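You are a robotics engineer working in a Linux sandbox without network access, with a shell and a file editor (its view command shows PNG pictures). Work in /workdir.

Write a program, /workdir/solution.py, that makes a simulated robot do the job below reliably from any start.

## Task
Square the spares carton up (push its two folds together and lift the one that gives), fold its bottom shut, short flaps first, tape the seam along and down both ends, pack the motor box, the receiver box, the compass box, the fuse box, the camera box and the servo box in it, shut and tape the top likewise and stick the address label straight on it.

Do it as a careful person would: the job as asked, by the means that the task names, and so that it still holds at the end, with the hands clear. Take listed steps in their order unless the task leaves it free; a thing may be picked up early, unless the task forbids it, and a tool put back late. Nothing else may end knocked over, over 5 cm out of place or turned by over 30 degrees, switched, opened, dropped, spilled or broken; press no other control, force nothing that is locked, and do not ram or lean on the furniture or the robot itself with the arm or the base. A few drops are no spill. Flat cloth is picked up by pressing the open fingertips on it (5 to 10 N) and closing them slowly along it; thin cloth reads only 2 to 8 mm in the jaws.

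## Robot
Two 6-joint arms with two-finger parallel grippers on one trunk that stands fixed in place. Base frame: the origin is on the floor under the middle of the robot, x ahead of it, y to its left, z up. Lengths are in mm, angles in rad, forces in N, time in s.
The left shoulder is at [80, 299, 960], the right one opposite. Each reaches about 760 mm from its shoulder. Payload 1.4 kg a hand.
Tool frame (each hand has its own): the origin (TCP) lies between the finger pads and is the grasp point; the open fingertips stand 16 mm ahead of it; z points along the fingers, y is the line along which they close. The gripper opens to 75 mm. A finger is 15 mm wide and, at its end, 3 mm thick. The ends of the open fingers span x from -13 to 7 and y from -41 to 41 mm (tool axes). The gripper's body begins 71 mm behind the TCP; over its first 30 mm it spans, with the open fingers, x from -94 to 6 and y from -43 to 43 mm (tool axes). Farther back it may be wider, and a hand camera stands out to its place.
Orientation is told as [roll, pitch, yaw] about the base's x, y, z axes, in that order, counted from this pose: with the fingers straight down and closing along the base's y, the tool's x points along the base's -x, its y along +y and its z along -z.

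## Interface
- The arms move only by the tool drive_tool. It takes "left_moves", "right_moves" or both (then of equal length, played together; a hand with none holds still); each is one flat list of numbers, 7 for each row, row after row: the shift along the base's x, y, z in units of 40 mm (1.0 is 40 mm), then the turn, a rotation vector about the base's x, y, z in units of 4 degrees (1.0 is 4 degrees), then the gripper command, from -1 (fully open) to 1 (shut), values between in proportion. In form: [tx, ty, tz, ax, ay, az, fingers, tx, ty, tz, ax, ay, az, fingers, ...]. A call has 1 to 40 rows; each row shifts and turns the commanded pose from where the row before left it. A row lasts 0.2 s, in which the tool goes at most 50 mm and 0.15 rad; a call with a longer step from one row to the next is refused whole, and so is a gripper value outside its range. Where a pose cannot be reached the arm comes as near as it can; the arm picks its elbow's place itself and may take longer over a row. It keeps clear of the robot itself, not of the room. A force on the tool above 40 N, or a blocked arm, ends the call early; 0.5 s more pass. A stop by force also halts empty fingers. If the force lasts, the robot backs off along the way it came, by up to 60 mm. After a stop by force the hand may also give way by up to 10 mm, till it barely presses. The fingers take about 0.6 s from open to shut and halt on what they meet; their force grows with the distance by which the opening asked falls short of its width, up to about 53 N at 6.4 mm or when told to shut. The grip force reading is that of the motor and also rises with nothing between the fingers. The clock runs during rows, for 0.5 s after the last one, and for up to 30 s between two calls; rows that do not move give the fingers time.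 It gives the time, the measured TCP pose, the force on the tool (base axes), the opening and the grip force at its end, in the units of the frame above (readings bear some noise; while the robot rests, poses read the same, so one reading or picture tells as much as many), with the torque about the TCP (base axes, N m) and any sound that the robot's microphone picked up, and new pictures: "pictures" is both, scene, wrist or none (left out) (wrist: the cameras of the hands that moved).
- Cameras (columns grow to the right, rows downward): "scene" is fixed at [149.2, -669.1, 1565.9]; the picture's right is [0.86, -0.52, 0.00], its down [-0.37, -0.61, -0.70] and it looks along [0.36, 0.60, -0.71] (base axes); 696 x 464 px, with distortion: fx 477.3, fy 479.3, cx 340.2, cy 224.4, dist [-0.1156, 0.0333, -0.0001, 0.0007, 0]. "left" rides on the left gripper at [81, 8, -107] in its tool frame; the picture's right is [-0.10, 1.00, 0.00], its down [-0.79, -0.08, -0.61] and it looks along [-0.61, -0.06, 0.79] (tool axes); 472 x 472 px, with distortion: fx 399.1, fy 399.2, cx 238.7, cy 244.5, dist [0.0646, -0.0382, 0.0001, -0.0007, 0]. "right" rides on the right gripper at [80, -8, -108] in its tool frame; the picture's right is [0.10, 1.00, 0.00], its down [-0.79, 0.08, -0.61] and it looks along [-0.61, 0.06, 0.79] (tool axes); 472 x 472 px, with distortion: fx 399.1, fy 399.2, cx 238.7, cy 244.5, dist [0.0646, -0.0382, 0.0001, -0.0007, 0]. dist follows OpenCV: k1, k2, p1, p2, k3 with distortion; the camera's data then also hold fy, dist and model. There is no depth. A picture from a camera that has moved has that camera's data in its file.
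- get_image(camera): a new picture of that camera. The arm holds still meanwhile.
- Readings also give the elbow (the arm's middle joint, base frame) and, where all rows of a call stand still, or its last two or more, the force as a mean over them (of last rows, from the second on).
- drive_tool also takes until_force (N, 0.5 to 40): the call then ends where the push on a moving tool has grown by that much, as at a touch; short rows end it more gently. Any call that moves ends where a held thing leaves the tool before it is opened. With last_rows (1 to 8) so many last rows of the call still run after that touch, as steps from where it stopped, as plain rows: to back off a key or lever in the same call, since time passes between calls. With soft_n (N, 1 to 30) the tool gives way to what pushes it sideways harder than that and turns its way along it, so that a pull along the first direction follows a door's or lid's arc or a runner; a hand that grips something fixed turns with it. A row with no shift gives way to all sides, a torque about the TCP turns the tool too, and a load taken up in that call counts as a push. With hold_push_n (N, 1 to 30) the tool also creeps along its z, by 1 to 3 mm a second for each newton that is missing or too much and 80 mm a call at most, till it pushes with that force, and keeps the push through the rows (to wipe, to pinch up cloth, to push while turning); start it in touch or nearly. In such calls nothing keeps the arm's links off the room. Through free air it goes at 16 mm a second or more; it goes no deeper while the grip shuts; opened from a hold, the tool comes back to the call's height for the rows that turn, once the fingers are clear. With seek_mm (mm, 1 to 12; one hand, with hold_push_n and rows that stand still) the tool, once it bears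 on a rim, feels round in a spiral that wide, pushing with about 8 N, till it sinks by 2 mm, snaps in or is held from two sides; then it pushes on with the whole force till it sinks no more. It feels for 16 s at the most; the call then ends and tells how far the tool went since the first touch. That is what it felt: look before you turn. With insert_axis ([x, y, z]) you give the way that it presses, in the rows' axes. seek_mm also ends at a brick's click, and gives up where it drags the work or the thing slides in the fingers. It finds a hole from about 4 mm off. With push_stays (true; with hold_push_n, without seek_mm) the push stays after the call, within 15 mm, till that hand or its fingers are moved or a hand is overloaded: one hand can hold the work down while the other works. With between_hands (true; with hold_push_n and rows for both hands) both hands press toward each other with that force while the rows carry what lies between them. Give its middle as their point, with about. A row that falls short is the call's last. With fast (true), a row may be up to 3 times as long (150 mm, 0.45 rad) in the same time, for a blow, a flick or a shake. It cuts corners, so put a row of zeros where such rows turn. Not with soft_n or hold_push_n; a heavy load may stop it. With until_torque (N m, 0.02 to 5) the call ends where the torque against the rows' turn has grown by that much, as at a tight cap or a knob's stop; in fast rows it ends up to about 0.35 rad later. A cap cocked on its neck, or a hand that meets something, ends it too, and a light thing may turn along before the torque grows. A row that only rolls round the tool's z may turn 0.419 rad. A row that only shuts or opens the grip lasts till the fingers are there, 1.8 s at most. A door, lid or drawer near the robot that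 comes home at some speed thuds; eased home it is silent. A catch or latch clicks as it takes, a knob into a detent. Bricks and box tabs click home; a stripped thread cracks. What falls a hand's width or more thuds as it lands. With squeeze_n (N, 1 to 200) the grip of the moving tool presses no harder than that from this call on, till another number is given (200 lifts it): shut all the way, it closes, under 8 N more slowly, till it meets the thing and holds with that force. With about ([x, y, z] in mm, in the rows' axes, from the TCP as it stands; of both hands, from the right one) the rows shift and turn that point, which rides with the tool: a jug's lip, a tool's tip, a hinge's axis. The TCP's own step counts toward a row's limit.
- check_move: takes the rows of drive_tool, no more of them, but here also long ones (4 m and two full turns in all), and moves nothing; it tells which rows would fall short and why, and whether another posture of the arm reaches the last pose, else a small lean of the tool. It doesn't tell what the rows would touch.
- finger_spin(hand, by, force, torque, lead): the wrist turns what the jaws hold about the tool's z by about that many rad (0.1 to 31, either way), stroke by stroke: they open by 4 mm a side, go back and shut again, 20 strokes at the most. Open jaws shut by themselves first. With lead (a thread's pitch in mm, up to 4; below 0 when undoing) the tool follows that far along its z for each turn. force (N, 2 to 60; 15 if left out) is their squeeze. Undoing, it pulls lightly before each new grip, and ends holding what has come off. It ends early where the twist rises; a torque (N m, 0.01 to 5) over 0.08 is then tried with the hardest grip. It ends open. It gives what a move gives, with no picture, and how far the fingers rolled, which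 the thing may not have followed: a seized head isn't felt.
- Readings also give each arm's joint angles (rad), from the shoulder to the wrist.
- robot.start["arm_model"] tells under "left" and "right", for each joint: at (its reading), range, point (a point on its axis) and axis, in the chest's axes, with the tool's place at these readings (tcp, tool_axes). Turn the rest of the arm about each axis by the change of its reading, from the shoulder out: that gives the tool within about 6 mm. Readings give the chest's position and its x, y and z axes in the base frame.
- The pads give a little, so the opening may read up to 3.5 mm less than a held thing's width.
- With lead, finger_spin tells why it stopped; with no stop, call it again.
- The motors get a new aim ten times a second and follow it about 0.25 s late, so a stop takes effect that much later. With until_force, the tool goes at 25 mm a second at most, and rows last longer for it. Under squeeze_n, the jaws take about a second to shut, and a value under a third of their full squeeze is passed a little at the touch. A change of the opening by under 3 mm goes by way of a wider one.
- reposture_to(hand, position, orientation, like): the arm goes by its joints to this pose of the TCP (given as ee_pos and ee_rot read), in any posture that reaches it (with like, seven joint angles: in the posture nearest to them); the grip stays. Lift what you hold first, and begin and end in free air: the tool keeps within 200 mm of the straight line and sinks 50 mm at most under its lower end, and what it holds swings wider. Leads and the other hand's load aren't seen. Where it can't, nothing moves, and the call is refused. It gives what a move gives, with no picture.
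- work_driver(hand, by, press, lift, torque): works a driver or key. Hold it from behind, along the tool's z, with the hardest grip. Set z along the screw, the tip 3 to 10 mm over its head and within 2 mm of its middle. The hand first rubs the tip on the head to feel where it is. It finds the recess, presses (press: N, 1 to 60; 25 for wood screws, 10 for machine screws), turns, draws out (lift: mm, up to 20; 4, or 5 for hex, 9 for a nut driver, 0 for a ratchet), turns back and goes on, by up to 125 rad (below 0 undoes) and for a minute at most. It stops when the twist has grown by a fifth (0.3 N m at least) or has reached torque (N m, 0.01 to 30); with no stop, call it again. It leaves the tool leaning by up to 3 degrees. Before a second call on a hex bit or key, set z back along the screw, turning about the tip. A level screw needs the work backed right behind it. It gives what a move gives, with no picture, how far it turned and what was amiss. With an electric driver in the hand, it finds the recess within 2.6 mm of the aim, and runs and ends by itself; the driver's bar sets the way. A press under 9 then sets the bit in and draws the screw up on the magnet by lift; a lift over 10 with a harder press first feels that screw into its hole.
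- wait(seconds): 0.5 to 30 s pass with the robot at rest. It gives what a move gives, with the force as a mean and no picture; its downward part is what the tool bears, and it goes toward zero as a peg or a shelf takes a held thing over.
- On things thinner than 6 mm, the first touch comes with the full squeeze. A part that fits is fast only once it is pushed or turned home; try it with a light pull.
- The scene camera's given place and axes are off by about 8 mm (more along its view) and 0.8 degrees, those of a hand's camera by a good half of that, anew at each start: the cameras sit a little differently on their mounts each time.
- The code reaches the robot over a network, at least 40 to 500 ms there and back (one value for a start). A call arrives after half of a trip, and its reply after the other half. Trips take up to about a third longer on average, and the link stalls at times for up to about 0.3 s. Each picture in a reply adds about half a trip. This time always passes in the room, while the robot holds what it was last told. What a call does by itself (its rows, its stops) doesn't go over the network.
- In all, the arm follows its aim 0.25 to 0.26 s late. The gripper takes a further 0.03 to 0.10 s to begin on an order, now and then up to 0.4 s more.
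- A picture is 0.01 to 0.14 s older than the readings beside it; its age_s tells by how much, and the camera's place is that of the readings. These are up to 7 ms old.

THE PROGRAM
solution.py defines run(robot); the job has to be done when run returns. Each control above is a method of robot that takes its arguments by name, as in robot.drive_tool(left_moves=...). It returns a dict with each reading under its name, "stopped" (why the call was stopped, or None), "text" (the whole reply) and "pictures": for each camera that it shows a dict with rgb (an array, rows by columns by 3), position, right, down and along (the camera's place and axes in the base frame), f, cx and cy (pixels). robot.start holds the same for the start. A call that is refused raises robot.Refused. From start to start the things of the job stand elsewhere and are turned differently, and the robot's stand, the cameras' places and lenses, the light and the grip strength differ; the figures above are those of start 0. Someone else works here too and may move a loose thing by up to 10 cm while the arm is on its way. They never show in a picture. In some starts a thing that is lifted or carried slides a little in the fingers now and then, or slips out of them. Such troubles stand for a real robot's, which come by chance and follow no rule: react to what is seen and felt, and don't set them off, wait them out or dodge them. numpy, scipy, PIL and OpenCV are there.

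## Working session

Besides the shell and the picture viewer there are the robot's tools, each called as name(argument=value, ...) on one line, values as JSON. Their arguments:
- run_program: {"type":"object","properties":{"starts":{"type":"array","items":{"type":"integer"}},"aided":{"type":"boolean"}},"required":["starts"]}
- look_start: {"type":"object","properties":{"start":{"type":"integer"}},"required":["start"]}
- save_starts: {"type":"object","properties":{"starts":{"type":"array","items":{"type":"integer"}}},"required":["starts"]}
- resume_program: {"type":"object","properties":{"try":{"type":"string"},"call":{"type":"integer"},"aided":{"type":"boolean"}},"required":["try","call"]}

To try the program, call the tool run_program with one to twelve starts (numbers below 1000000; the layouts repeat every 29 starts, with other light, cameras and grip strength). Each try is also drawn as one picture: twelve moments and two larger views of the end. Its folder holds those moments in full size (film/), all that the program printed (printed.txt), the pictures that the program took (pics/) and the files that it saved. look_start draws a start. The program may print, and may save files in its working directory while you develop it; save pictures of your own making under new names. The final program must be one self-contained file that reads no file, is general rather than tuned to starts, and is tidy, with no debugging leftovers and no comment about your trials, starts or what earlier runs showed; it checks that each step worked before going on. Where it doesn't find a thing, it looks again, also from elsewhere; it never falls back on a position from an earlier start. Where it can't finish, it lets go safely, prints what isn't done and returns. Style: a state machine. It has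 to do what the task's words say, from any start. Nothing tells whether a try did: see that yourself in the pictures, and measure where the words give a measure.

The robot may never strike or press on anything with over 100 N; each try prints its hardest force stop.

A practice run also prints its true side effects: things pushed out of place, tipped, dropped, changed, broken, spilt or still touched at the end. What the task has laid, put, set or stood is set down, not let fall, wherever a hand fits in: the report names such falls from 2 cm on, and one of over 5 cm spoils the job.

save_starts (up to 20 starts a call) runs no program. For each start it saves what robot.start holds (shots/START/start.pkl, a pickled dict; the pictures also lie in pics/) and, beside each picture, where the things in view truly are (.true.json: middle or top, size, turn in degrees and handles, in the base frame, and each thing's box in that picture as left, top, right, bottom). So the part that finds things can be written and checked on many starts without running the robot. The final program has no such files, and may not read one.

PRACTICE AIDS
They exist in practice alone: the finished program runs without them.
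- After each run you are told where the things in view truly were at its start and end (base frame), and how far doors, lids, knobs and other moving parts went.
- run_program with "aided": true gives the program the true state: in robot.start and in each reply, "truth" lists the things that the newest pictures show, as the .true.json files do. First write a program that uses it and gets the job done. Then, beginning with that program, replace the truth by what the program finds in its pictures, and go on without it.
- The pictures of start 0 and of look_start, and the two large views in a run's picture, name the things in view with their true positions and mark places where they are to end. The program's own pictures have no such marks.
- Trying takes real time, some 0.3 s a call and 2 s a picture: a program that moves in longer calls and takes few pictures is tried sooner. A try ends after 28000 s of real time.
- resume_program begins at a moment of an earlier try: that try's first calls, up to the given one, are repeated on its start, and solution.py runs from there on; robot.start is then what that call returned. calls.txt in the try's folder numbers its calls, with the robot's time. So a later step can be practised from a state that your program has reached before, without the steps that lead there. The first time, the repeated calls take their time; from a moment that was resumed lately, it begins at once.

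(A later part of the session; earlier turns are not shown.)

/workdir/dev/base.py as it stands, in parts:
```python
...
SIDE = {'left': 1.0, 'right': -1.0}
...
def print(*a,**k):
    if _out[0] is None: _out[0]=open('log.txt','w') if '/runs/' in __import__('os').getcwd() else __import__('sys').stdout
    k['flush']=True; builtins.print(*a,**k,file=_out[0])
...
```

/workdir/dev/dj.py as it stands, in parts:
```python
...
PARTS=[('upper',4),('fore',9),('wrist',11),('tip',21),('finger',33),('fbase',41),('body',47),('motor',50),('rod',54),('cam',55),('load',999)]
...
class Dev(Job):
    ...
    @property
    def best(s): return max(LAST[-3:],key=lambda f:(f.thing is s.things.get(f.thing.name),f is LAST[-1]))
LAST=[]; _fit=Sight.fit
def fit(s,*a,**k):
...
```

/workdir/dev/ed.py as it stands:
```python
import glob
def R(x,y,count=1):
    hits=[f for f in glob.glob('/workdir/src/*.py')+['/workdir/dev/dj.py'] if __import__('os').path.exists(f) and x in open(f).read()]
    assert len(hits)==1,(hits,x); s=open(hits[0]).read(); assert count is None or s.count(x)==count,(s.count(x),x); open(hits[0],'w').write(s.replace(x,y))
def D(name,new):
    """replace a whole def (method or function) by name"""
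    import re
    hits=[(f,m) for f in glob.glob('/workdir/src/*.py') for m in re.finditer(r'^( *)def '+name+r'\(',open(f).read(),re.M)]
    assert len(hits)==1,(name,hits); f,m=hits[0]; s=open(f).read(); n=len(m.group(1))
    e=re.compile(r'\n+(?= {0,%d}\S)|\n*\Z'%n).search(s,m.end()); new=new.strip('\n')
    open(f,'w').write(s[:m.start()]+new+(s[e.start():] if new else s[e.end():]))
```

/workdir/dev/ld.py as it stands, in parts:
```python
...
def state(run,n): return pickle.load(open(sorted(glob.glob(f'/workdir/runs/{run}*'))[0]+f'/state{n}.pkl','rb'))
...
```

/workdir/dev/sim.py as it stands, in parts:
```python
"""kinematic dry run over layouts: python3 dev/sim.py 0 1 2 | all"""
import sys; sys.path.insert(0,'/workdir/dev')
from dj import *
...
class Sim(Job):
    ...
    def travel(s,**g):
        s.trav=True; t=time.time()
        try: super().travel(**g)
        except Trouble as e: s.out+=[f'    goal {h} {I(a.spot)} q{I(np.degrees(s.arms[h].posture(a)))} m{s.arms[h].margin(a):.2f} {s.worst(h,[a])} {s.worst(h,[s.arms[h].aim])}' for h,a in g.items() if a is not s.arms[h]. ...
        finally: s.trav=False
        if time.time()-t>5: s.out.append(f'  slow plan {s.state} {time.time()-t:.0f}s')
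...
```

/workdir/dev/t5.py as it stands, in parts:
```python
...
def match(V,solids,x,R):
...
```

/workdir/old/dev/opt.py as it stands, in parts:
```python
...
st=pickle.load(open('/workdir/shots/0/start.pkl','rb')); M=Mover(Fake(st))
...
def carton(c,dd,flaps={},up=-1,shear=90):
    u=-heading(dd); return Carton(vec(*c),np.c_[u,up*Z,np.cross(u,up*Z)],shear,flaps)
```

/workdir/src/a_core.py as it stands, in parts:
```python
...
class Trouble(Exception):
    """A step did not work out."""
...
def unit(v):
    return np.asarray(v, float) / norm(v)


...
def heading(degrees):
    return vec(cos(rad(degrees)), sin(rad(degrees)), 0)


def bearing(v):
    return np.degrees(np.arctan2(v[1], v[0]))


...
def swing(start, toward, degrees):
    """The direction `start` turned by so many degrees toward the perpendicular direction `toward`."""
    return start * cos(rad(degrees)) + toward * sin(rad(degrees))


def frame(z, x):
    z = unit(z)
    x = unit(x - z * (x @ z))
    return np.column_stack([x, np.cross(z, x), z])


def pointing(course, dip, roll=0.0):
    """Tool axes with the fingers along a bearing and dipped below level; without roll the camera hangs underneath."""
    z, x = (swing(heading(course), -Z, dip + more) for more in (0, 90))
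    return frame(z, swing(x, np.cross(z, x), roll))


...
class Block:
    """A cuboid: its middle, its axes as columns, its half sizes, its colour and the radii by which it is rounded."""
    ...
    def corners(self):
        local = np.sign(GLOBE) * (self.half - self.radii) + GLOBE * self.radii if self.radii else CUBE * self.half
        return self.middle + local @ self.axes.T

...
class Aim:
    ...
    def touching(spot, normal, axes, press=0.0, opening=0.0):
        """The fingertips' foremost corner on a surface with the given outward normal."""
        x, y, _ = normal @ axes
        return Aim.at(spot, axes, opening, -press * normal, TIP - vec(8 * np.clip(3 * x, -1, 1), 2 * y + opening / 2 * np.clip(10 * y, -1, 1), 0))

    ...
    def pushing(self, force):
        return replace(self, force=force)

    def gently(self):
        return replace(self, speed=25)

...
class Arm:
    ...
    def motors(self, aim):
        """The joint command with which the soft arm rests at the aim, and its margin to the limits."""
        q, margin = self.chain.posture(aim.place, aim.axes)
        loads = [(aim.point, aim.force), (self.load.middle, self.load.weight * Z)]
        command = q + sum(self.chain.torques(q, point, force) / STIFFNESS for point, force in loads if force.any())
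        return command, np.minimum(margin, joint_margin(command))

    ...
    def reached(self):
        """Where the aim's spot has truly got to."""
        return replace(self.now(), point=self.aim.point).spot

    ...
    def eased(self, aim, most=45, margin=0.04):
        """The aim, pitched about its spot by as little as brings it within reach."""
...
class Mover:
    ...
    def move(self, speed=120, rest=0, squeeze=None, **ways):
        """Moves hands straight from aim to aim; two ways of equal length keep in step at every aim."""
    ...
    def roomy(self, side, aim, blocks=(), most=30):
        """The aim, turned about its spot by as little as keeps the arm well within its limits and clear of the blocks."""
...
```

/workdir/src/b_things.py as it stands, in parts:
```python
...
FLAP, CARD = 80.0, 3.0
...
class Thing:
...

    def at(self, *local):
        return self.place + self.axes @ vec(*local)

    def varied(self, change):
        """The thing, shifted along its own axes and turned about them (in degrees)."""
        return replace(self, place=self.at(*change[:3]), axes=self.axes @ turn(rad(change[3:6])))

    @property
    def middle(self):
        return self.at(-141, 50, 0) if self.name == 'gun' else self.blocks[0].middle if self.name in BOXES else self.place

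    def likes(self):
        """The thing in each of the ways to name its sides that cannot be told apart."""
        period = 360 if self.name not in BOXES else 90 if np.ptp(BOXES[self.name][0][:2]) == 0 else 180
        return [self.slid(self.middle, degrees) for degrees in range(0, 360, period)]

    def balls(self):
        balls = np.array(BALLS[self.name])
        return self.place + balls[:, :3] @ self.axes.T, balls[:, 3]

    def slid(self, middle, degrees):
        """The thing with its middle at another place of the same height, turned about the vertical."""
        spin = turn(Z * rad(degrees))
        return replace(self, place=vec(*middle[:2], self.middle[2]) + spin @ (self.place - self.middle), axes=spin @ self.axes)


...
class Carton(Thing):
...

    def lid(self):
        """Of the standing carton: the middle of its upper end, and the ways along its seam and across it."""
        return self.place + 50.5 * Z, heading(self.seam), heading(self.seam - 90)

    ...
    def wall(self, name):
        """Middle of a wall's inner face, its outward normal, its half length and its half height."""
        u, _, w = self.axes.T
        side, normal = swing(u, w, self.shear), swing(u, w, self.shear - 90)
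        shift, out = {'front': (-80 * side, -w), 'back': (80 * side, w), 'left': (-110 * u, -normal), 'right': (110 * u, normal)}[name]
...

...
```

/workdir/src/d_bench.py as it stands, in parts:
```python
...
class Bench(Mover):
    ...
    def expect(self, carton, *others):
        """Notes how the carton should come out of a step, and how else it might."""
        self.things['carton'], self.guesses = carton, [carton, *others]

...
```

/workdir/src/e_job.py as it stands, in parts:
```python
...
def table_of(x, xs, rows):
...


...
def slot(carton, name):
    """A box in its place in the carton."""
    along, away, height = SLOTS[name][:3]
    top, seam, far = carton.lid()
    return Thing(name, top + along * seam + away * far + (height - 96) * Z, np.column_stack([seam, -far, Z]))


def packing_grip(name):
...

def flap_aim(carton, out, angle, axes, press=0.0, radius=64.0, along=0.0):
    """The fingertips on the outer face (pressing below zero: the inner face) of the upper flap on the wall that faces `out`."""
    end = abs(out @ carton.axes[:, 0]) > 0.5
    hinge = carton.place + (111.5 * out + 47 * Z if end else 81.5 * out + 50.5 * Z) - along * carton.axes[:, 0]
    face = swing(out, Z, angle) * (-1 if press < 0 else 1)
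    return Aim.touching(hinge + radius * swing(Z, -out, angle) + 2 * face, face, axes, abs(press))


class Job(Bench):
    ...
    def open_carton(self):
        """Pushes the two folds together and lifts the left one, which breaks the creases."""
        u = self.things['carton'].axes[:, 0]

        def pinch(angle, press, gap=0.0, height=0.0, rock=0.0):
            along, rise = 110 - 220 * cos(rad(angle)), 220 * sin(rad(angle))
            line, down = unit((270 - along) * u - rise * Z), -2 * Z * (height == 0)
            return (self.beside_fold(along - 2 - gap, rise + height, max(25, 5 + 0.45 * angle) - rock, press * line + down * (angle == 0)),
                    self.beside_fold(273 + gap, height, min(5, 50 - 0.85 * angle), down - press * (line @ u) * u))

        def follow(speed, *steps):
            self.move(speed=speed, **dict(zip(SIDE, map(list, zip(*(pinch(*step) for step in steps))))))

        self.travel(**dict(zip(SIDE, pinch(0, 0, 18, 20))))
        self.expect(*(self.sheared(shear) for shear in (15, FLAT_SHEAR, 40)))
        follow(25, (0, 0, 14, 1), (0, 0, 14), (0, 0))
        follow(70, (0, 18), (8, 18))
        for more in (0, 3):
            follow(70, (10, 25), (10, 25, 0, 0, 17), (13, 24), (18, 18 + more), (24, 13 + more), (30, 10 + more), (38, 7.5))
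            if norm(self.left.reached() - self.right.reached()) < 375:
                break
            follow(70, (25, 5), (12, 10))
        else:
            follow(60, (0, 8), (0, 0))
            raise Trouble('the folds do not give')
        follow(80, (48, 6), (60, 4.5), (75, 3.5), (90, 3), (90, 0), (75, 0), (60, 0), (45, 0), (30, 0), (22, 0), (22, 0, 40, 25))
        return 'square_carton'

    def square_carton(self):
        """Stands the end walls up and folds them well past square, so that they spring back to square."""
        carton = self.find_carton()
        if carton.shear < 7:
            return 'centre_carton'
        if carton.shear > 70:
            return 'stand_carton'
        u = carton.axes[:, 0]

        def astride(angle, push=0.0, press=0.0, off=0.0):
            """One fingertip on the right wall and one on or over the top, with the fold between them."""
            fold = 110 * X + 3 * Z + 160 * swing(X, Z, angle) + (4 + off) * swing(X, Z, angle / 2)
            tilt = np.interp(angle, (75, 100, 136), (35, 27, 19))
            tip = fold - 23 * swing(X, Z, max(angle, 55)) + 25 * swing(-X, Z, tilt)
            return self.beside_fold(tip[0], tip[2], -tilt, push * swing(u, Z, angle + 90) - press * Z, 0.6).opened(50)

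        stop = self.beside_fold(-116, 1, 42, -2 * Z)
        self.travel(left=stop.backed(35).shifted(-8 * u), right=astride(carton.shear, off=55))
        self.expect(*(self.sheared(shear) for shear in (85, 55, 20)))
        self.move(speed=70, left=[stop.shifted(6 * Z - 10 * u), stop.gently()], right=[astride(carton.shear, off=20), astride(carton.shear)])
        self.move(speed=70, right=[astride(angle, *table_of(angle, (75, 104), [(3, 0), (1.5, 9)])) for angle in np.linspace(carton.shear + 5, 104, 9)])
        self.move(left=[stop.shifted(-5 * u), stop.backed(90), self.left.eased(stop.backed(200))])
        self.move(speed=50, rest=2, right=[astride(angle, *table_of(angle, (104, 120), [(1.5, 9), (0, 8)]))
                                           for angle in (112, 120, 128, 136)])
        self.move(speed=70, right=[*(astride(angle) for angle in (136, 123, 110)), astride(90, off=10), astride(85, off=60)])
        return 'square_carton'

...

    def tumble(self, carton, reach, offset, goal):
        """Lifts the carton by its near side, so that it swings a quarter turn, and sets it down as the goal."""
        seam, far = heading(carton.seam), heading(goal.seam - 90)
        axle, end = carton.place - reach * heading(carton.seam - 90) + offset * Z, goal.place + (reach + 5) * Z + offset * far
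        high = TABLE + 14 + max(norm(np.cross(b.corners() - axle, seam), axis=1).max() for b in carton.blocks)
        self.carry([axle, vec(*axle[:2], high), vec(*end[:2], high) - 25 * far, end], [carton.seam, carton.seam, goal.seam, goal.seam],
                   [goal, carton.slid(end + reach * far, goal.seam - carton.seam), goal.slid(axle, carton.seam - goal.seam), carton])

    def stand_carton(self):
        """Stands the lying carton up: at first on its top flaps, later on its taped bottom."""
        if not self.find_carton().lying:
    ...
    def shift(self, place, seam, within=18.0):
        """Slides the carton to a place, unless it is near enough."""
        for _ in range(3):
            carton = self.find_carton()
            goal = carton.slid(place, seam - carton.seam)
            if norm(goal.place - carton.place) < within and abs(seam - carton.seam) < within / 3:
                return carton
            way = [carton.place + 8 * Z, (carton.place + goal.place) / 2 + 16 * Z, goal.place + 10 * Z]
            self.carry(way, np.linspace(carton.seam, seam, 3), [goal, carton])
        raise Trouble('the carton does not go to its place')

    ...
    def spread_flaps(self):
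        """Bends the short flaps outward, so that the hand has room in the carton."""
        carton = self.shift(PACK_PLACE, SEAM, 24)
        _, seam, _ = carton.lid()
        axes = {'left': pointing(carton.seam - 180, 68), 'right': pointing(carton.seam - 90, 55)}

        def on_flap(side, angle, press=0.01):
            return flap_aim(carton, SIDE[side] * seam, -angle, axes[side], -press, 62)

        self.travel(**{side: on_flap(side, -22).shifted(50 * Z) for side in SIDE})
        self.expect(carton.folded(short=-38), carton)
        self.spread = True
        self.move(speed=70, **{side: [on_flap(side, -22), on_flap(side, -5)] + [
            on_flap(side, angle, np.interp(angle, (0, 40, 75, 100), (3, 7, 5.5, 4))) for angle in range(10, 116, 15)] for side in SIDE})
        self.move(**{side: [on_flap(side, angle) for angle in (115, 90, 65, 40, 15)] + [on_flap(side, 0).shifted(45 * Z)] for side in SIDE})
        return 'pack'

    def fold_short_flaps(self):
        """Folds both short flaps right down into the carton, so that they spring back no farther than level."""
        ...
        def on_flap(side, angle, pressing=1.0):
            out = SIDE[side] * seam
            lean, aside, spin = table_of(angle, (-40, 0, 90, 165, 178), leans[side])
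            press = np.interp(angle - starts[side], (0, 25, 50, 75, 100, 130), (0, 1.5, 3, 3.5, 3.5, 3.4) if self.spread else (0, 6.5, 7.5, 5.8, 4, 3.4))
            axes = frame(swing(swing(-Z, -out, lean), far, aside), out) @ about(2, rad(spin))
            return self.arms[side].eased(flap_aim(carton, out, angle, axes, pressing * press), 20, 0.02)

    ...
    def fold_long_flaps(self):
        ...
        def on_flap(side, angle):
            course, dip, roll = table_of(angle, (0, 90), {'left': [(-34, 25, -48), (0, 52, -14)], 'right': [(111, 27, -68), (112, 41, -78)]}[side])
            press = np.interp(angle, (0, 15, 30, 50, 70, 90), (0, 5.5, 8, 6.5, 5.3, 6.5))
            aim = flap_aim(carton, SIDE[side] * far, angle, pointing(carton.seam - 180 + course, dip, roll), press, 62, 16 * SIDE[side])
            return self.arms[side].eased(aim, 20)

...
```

```bash
cd /workdir; cat > dev/ll <<'E'
#!/bin/bash
# ll RUN from to [width]
d=$(ls -d /workdir/runs/${1}* | head -1); echo "--- $(basename $d)"
awk -v a=$2 -v b=$3 '{ if (match($0,/#[0-9]+|see\[[0-9]+/)) {s=substr($0,RSTART,RLENGTH); gsub(/[^0-9]/,"",s); n=s+0} if(n>=a&&n<=b) print}' $d/log.txt | sed -E 's/ w0//g; s/  */ /g; s/see\[([0-9]+)[^]]*\]/see\1/; s/ th=(8[5-9]|9[0-5]) / /' | cut -c1-${4:-150}
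E
chmod +x dev/ll; dev/ll 039_start0 107 156; dev/ll 039_start7 114 195 ; dev/ll 039_start10 111 135 260; dev/ll 039_start12 84 105
```

```text
--- 039_start0
== open_carton #107 t=154
 #110 L[432 191 740] e[-1 12 0] F[2 4 6] R[449 -210 739] e[-1 -5 -1] F[2 -2 1] th=2 
 #111 L[433 170 771] e[0 -7 1] F[-1 18 -1] R[449 -200 740] e[0 5 0] F[-1 -19 0] th=2 
 #112 L[436 132 877] e[1 -1 2] F[1 5 2] R[449 -204 739] e[0 1 -1] F[2 -5 3] th=40 
 #113 L[433 203 848] e[1 0 1] F[1 0 1] R[449 -248 764] e[-2 -3 -1] F[0 0 -1] th=17 
== square_carton #114 t=175
 see116 carton[442 -8 767] D93 sh18 fl[0 1 0 -1 0 0 0 0] d[-1 0 0]+0 true sh17 fl[0 0 0 0 0 0 0 0] sup1.00/179
 #122 L[431 190 742] e[-1 6 1] F[-2 4 5] R[447 -165 787] e[-2 0 0] F[1 -1 1] w50 th=17 
 #123 R[437 19 891] e[-3 7 1] F[-1 -1 8] w51 th=104 
 #124 L[426 317 892] e[1 0 2] F[0 0 -1] th=103 
 #125 R[432 73 852] e[-5 -6 2] F[-2 -3 9] w50 th=135 
 #126 R[444 -79 932] e[-2 0 -4] F[2 1 0] w50 th=81 
== square_carton #127 t=203
 see129 carton[438 57 822] D92 sh81 fl[0 0 -1 0 0 0 0 0] d[-1 0 -1]+0 true sh81 fl[0 0 0 0 0 0 0 0] sup0.94/236
== stand_carton #133 t=208
 #136 L[376 165 824] e[-3 -3 2] F[-1 9 0] R[386 -57 824] e[-2 1 2] F[1 -8 0] lb=5 rb=4 th=81 
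 #137 L[378 165 959] e[-1 -3 3] F[1 6 -1] R[386 -57 955] e[-2 1 -1] F[-1 -6 -1] lb=6 rb=5 th=81 
 #138 L[359 53 964] e[0 -5 8] F[-3 6 -1] R[474 -132 957] e[-5 2 1] F[2 -4 -1] lb=6 rb=5 th=80 
 #139 L[378 64 937] e[-2 -7 7] F[-4 6 1] R[497 -118 933] e[-2 3 3] F[2 -6 -1] lb=6 rb=5 th=79 
 #140 L[368 88 933] e[0 -1 3] F[1 0 1] R[514 -141 933] e[2 -1 3] F[-2 1 0] th=79 
== stand_carton #141 t=225
 see143 carton[433 -32 871] D126 sh101 fl[0 0 0 0 -1 1 -1 1] d[0 -1 0]-0 true sh101 fl[. 0 0 0 0 2 0 1] sup0.09/182
== fold_short_flaps #147 t=232
 #150 L[376 38 860] e[-22 21 -20] F[-2 2 -1] R[482 -86 894] e[14 -5 13] F[0 -2 5] th=9 
 #151 L[354 76 857] e[-18 22 3] F[-2 3 0] th=9 
 #152 L[376 39 857] e[-23 22 -23] F[1 0 0] th=18 
 #153 R[508 -137 859] e[13 -20 5] F[1 0 1] th=20 
 #154 R[476 -98 868] e[8 -18 -13] F[2 1 0] th=17 
 #155 L[383 38 977] e[0 -1 0] F[0 1 -1] R[483 -104 974] e[0 -2 -3] F[3 0 1] th=42 
== fold_long_flaps #156 t=257
--- 039_start7
== square_carton #114 t=217
 see116 carton[446 61 823] D88 sh84 fl[0 1 -1 0 0 0 0 2] d[-2 1 0]+0 true sh82 fl[. 0 0 0 . . 0 0] sup0.89/227
== stand_carton #120 t=223
 #123 L[392 174 825] e[-3 -1 2] F[1 7 -1] R[388 -48 824] e[0 2 2] F[-1 -9 0] lb=6 rb=4 th=82 
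 #124 L[386 162 960] e[-9 -13 4] F[-1 1 -1] R[381 -42 958] e[-7 8 2] F[-1 -2 -2] lb=4 th=60 
 #125 L[367 43 981] e[8 -14 25] F[0 1 -1] R[457 -113 963] e[-21 21 7] F[0 1 0] th=49 
!! TROUBLE the carton is not between the fingertips
 #129 L[354 56 1021] e[1 -1 2] F[0 -1 -1] th=60 
 #130 R[464 -132 1003] e[1 0 1] F[-2 1 -1] th=60 
== stand_carton #133 t=246
 see135 carton[386 -35 871] D145 sh118 fl[-1 1 0 0 -3 1 -2 -1] d[0 0 0]-0 true sh120 fl[. . 1 0 0 1 0 1] sup0.30/180
== fold_short_flaps #139 t=255
 #142 L[295 20 887] e[2 -9 8] F[-5 4 0] R[489 -92 869] e[10 7 -10] F[9 -4 0] 
 #143 L[344 41 909] e[11 -9 22] F[-1 2 0] R[493 -96 878] e[0 14 -9] F[0 0 0] th=117 
 #144 L[383 63 892] e[8 -4 10] F[-2 0 0] R[498 -100 875] e[-7 17 -7] F[2 0 0] th=119 
 #145 L[366 84 883] e[3 -2 2] F[0 0 -1] R[515 -135 878] e[-3 0 -3] F[1 0 0] 
 see147 NONE carton[395 -46 871] D107 sh86 fl[nan 1 nan 0 0 1 0 1] sup0.11/300
 see152 carton[393 -44 872] D107 sh86 fl[1 1 0 0 0 9 -1 2] d[3 -9 0]+1 true sh94 fl[. 1 . 0 0 2 0 1] sup0.88/363
 #158 L[361 62 882] e[1 -1 2] F[-3 10 1] R[425 -151 880] e[-2 1 0] F[3 -10 0] 
 #159 L[364 63 888] e[-3 -4 0] F[-4 7 -2] R[466 -134 887] e[-1 2 0] F[1 -7 0] 
 #160 L[374 64 885] e[-1 -4 4] F[-4 7 0] R[503 -115 881] e[-2 3 0] F[3 -5 0] 
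 #161 L[363 85 882] e[0 -1 0] F[1 0 -1] R[518 -136 882] e[1 -1 0] F[-2 0 0] 
 see163 carton[437 -28 872] D126 sh94 fl[1 2 0 -1 -1 2 -1 0] d[1 -1 1]-0 true sh95 fl[. 1 0 0 0 1 0 1] sup0.93/235
 #169 L[401 21 880] e[-1 1 -1] F[0 0 2] R[478 -77 882] e[5 -1 1] F[-3 0 1] lb=131 rb=126 
 #170 L[376 56 859] e[0 -1 3] F[1 -2 0] lb=172 rb=128 
 #171 L[390 29 868] e[-12 9 -13] F[2 -2 0] lb=145 rb=128 
 #172 R[501 -116 854] e[2 -3 -1] F[-1 2 2] lb=146 rb=172 
 #173 R[478 -87 872] e[6 -11 -9] F[2 1 1] lb=145 rb=138 
 #174 L[387 38 980] e[1 -4 2] F[1 -1 0] R[489 -99 978] e[0 -1 0] F[-1 1 -1] lb=103 rb=103 
== fold_long_flaps #175 t=345
 see177 carton[439 -32 872] D123 sh92 fl[0 2 0 -1 -2 92 -2 92] d[1 -1 1]+0 true sh92 fl[. . . 0 -1 103 -1 103] sup0.96/217
 #183 L[464 -2 933] e[18 6 8] F[-1 5 10] R[424 -63 913] e[-7 -7 -11] F[0 -1 5] bb=21 lb=102 rb=103 
 #184 L[433 11 885] e[-14 20 -39] F[1 1 1] w53 bb=10 fb=80 lb=100 rb=100 
 #185 L[390 38 841] e[-46 53 -83] F[2 1 2] w53 bb=11 fb=79 lb=95 rb=94 
 #186 R[388 -84 965] e[-1 0 1] F[2 1 -1] bb=10 fb=47 lb=95 rb=94 
!! TROUBLE the long flaps do not lie flat
 #190 L[388 40 879] e[3 -1 -8] F[-1 2 0] w53 bb=10 fb=47 lb=95 rb=94 
 #191 R[376 -93 1015] e[-1 0 5] F[0 1 -1] bb=10 fb=47 lb=95 rb=94 
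== fold_long_flaps #193 t=389
!! TROUBLE no free way for the left arm
--- 039_start10
== stand_carton #111 t=185
 see113 carton[432 -30 871] D124 sh100 fl[0 0 0 0 1 1 -1 2] d[0 0 0]-0 true sh100 fl[. 0 . 0 0 2 0 1] sup0.24/193
== fold_short_flaps #117 t=191
 #120 L[397 21 880] e[-1 1 0] F[0 -1 1] R[469 -83 881] e[3 -4 1] F[-2 0 2] lb=134 rb=125 
 #121 L[378 53 860] e[5 -4 6] F[-1 -2 1] lb=172 rb=126 !! left hand : row 9 (row 9: the arm would meet the other arm; short by 3.0 mm and 0.07 rad)
!! TROUBLE a move ended early: out of reach
 #125 L[370 56 903] e[-11 8 -8] F[2 -3 2] lb=141 rb=136 
 #126 L[374 53 915] e[-6 5 4] F[1 -1 2] lb=121 rb=129 
 #127 R[470 -85 936] e[2 1 4] F[-2 -2 0] lb=107 rb=77 
== fold_short_flaps #130 t=223
 see132 carton[429 -28 871] D114 sh92 fl[0 0 0 -1 -2 92 -1 92] d[0 0 0]+0 true sh92 fl[. 0 . 0 -1 76 -1 105] sup0.96/285
--- 039_start12
== open_carton #84 t=121
 #87 L[438 199 738] e[-2 12 -2] F[-3 4 6] R[437 -205 740] e[0 -7 0] F[-1 -2 2] th=2 
 #88 L[439 176 768] e[-1 -9 -3] F[-1 16 0] R[441 -193 740] e[3 5 0] F[-1 -18 1] th=2 
 #89 L[442 160 867] e[2 20 -8] F[-1 12 2] R[439 -197 739] e[2 1 -1] F[2 -5 4] th=2 
 #90 L[439 178 785] e[-2 -4 -1] F[0 8 1] R[440 -195 740] e[2 3 0] F[2 -11 2] th=2 
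 #91 L[440 139 874] e[0 -2 -1] F[-1 7 2] R[441 -196 739] e[3 2 -1] F[1 -6 3] th=39 
 #92 L[442 212 846] e[1 1 -1] F[0 -1 -1] R[437 -239 763] e[0 -1 -2] F[1 1 0] th=20 
== square_carton #93 t=149
 see95 carton[440 2 771] D90 sh20 fl[0 0 -1 -1 0 0 0 0] d[-1 0 0]+0 true sh20 fl[0 . 0 0 . . 0 0] sup0.99/174
 #101 L[440 198 739] e[0 5 -2] F[0 3 2] R[437 -153 793] e[-3 0 -2] F[-1 1 1] w50 th=20 
 #102 R[435 28 891] e[-5 9 1] F[-1 0 8] w51 th=104 
 #103 L[442 325 892] e[2 -1 2] F[-2 -1 1] th=104 
 #104 R[432 72 856] e[-8 -15 6] F[0 -1 1] w50 th=134 !! stopped in row 7 (right hand): the force on the tool passed its limit at 40 N (the readings ar
!! TROUBLE a move ended early: stopped in row 7 (right hand): the force on the tool passed its limit at 40 N (the readings are from after the stop); t
```

```bash
cd /workdir; python3 - <<'E'
import sys; sys.path.insert(0,'dev')
from ed import *
R("""    def lid(self):""","""    @property
    def brace(self):
        \"\"\"From the middle of the left wall to where a push from both ends squares the carton rather than flattens it.\"\"\"
        return np.clip(2 * (self.shear - 90), -16, 16) * swing(self.axes[:, 0], self.axes[:, 2], self.shear)

    def lid(self):""")
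D('flap_aim','''
def flap_aim(carton, wall, angle, axes, press=0.0, radius=64.0, aside=0.0):
    """The fingertips on the outer face (pressing below zero: the inner face) of a wall's upper flap."""
    middle, out, _, height = carton.wall(wall)
    hinge, face = middle + CARD / 2 * out + height * Z + aside, swing(out, Z, angle) * (-1 if press < 0 else 1)
    return Aim.touching(hinge + radius * swing(Z, -out, angle) + 2 * face, face, axes, abs(press))
''')
D('carry','''
    def carry(self, way, outcomes):
        """Clamps the end walls between the fingertips, like a wheel on its axle; the way pairs the axle's places with the carton's turns."""
        def clamp(side, axle, carton, press, gap=0.0):
            sign = SIDE[side]
            out = sign * heading(carton.seam)
            reach = 113 * out + sign * carton.brace
            course, dip = table_of(sign * (carton.seam - 90), (-35, 0, 35), [(40, 22), (28, 20), (15, 31)])
            aim = Aim.touching(axle + reach + gap * out, out, pointing(bearing(-out) + sign * course, dip, -60 * sign))
            slab = Block(axle, frame(out, Z), vec(150, 150, 115 + 1.5 * abs(90 - carton.shear)))
            return self.roomy(side, aim.pushing(-press * unit(reach)), [slab])

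        self.travel(**{side: clamp(side, *way[0], 0, 22) for side in SIDE})
        self.expect(*outcomes)
        self.move(speed=50, **{side: [clamp(side, *way[0], 0), clamp(side, *way[0], 7.5)] for side in SIDE})
        for step in way[1:]:
            if abs(norm(self.left.reached() - self.right.reached()) - 226) > 22:
                raise Trouble('the carton is not between the fingertips')
            self.move(speed=70, rest=1, **{side: clamp(side, *step, 7.5) for side in SIDE})
        self.move(speed=50, **{side: [clamp(side, *way[-1], 0), clamp(side, *way[-1], 0, 22)] for side in SIDE})
''')
D('tumble','''
    def tumble(self, carton, reach, offset, goal):
        """Lifts the carton by its near side, so that it swings a quarter turn, and sets it down as the goal."""
        seam, far = heading(carton.seam), heading(goal.seam - 90)
        axle, end = carton.place - reach * heading(carton.seam - 90) + offset * Z, goal.place + (reach + 5) * Z + offset * far
        high = TABLE + 14 + max(norm(np.cross(b.corners() - axle, seam), axis=1).max() for b in carton.blocks)
        swung = goal.slid(axle, carton.seam - goal.seam)
        self.carry([(axle, carton), (vec(*axle[:2], high), swung), (vec(*end[:2], high) - 25 * far, goal), (end, goal)],
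                   [goal, carton.slid(end + reach * far, goal.seam - carton.seam), swung, carton])
''')
R("""            way = [carton.place + 8 * Z, (carton.place + goal.place) / 2 + 16 * Z, goal.place + 10 * Z]
            self.carry(way, np.linspace(carton.seam, seam, 3), [goal, carton])
""","""            halfway = carton.slid((carton.place + goal.place) / 2, (seam - carton.seam) / 2)
            self.carry([(step.place + rise * Z, step) for step, rise in [(carton, 8), (halfway, 16), (goal, 10)]], [goal, carton])
""")
R("flap_aim(carton, SIDE[side] * seam, -angle,","flap_aim(carton, side, -angle,")
R("""        _, seam, _ = carton.lid()
        axes = {'left'""","""        axes = {'left'""")
R("""            return self.arms[side].eased(flap_aim(carton, out, angle, axes, pressing * press), 20, 0.02)""",
"""            squared = replace(carton, shear=np.interp(angle, (0, 80), (carton.shear, 90)))
            return self.arms[side].eased(flap_aim(squared, side, angle, axes, pressing * press, aside=SIDE[side] * carton.brace), 20, 0.02)""")
R("flap_aim(carton, SIDE[side] * far, angle, pointing(carton.seam - 180 + course, dip, roll), press, 62, 16 * SIDE[side])",
  "flap_aim(carton, walls[side], angle, pointing(carton.seam - 180 + course, dip, roll), press, 62, 16 * SIDE[side] * seam)")
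R("""        top, seam, far = carton.lid()

        def on_flap(side, angle):""","""        top, seam, far = carton.lid()
        walls = {'left': 'front', 'right': 'back'}

        def on_flap(side, angle):""")
R("""        self.move(speed=50, rest=2, right=[astride(angle, *table_of(angle, (104, 120), [(1.5, 9), (0, 8)]))
                                           for angle in (112, 120, 128, 136)])""",
"""        self.move(speed=50, rest=40, right=[astride(112, 0.7, 8.5), astride(120, 0, 8), *(astride(angle, 0, 8).gently() for angle in (128, 136))])""")
R("for more in (0, 3):","for more in (0, 2, 4):")
R("max(LAST[-3:],","max(LAST[-5:],")
R("LAST=[];","Arm.was_stopped=False\nLAST=[];")
E
cat dev/opt.py | head -50; cat > /tmp/a.py <<'E'
import sys; sys.path.insert(0,'/workdir/dev')
from sim import *
def name(j): return [n for n,k in PARTS if j-1<k][0]
class S2(Sim):
    def play(s,rows,**o):
        if not s.trav:
            W=[]
            for r in rows:
                B=[a.nominal.balls(a.motors(r.get(h,a.aim))[0],0) for h,a in s.arms.items()]
                g=norm(B[0][0][0][:,None]-B[1][0][0],axis=-1)-B[0][1][:,None]-B[1][1]; i,j=np.unravel_index(g.argmin(),g.shape); W.append((round(g.min()),name(i),name(j)))
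            print(list(rows[0]),min(W),W.index(min(W)),len(W))
        super().play(rows,**o)
for run,n in [('039_start10',117),('039_start0',147)]:
    j=S2(10); st=state(run,n); vars(j).update({k:st[k] for k in('arms','left','right','things')}); j.state='fold_short_flaps'; j.fold_short_flaps(); print(j.out)
E
python3 /tmp/a.py
```

```text
import os; os.environ['OMP_NUM_THREADS']='1'
import sys; sys.path[:0]=['/workdir/src','/workdir/dev']
from b_things import *
np.set_printoptions(precision=2,suppress=True,linewidth=200)
I=lambda v:'['+' '.join(f'{x:.0f}' for x in v)+']'
CH={h:Chain(h) for h in SIDE}
NAMES=[('sh',1),('upper',5),('fore',10),('wrist',12),('tip',16),('tip2',22),('finger',34),('fbase',42),('body',48),('motor',51),('rod',55),('cam',56),('load',999)]
def name(j): return [n for n,k in NAMES if j<k][0]
ALLOW=np.zeros(200); ALLOW[12:16]=100; ALLOW[16:22]=24; ALLOW[22:28]=17; ALLOW[28:34]=8; ALLOW[56:61]=100; ALLOW[61:63]=20; ALLOW[63:69]=12; ALLOW[0]=500
GUN_BALLS=[(0,0,z,14) for z in (-14,14)]+[(-11,16,z,9) for z in (-18,0,18)]+[(-45,20,z,18) for z in (-14,12)]+[(-104+28*cos(a),59+28*sin(a),0,32) for a in np.arange(6)*np.pi/3]+[(x,33,0,19) for x in range(-170,-290,-22)]
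def touch(spot,n,R,F=0,w=0):
    l=n@R; return Aim.at(spot,R,w,-n*F if np.ndim(F)==0 else F,vec(-3-8*np.clip(3*l[0],-1,1),-2*l[1],16))
def score(steps,verbose=False,jm=150):
    """steps: (dict side->aim or (aim,balls), blocks)"""
    out=[]
    for k,(aims,blocks) in enumerate(steps):
        S={}
        for h,a in aims.items():
            a,ex=a if isinstance(a,tuple) else (a,()); q,m=CH[h].posture(a.place,a.axes)
            if a.force.any(): m=min(m,joint_margin(q+CH[h].torques(q,a.point,a.force)/STIFFNESS))
            P,r=CH[h].balls(q,a.opening,ex); S[h]=(a,q,m,P[0],r)
        if len(S)==2: D=norm(S['left'][3][:,None]-S['right'][3],axis=-1)-S['left'][4][:,None]-S['right'][4]-8; D[12:34,12:34]+=15
        B=[*TRUNK,*blocks]; M=np.array([b.middle for b in B]); A=np.array([b.axes for b in B]); H=np.array([b.half for b in B]); line=f'{k}'
        for h,(a,q,m,P,r) in S.items():
            over=abs((P-M[:,None])@A)-H[:,None]; g=np.minimum((norm(np.maximum(over,0),axis=-1)+np.minimum(over.max(-1),0)).min(0),P[:,2]-TABLE)-r+ALLOW[:len(r)]
            out+=[g.min(),m*jm]
            if verbose: line+=f' {h[0].upper()}{I(a.spot)} q{I(np.degrees(q))} m{m*jm:.0f} g{g.min():.0f}{name(g.argmin())}'
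        if len(S)==2:
            out.append(D.min()); i,j=np.unravel_index(D.argmin(),D.shape); line+=f' | {D.min():.0f} {name(i)}-{name(j)}'
        if verbose: print(line)
    return np.array(out)
def soft(v,T=4): return -T*np.log(np.exp(-(v-v.min())/T).sum())+v.min()
def maximize(fn,x0,sig,gens=25,pop=24,seed=0):
    rng=np.random.default_rng(seed); x=np.array(x0,float); sig=np.ones(len(x))*sig; best=(fn(x),x)
    for g in range(gens):
        P=x+sig*rng.normal(size=(pop,len(x))); v=np.array([fn(p) for p in P]); i=np.argsort(-v)[:pop//4]
        if v[i[0]]>best[0]: best=(v[i[0]],P[i[0]])
        sig=.65*sig+.35*np.sqrt(((P[i]-x)**2).mean(0)); x=P[i].mean(0)
    return best
def tune(make,x0,sig,show=False,tag='',pull=.0,**k):
    v,x=maximize(lambda x:soft(score(make(x)))-pull*abs(x-x0).sum(),x0,sig,**k); x=x.round(); print(tag,'min',round(score(make(x)).min()),I(x),flush=True)
    if show: score(make(x),True)
    return x
def standing(x,y,D,high,short=0,long=0):
    d=heading(D); z=871 if high else 795; C=Carton('c',vec(x,y,z),np.c_[-d,Z,np.cross(-d,Z)],90,np.r_[[0 if high else 90]*4,long,short,long,short])
    return C,C.place+50.5*Z,d,np.cross(d,Z)Traceback (most recent call last):
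  File "/tmp/a.py", line 14, in <module>
    j=S2(10); st=state(run,n); vars(j).update({k:st[k] for k in('arms','left','right','things')}); j.state='fold_short_flaps'; j.fold_short_flaps(); print(j.out)
                 ^^^^^
NameError: name 'state' is not defined
```

```bash
cd /workdir && wc -l src/*.py && ls dev runs | head -150
```

```text
  487 src/a_core.py
  156 src/b_things.py
  307 src/c_sight.py
  241 src/d_bench.py
  556 src/e_job.py
 1747 total
dev:
__pycache__
base.py
cart.py
dj.py
dry.py
dv.py
ed.py
fitk.py
g1.py
g2.py
gun.py
kin.py
lay.py
layouts.pkl
ld.py
lg
lin.pkl
ll
mklay.py
mont.py
opt.py
poses.pkl
poses2.pkl
see.py
sh.py
sim.py
sm
t1.py
t10.py
t11.py
t12.py
t13.py
t2.py
t3.py
t4.py
t5.py
t6.py
t7.py
t8.py
t9.py
x1.py
x2.py

runs:
003_start0
004_start0
005_start0
006_start0
007_start0
008_start0
009_start0
010_start0
011_start0
012_start0
013_start0
014_start0
015_start0
016_start0
017_start0
018_start0
019_start0
020_start0
021_start0
022_start0
023_start0
024_start0
025_start0
026_start0
027_start0
028_start0
029_start0
030_start1
030_start4
030_start7
030_start8
031_start13
031_start14
031_start17
031_start19
031_start2
031_start20
031_start22
031_start25
031_start3
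031_start5
031_start7
031_start9
032_start1
032_start3
032_start7
032_start9
033_start7
034_start0
034_start4
034_start5
034_start7
035_start0
035_start4
035_start5
035_start7
036_start7
037_start7
038_start0
038_start10
038_start12
038_start7
039_start0
039_start10
039_start12
039_start7
```

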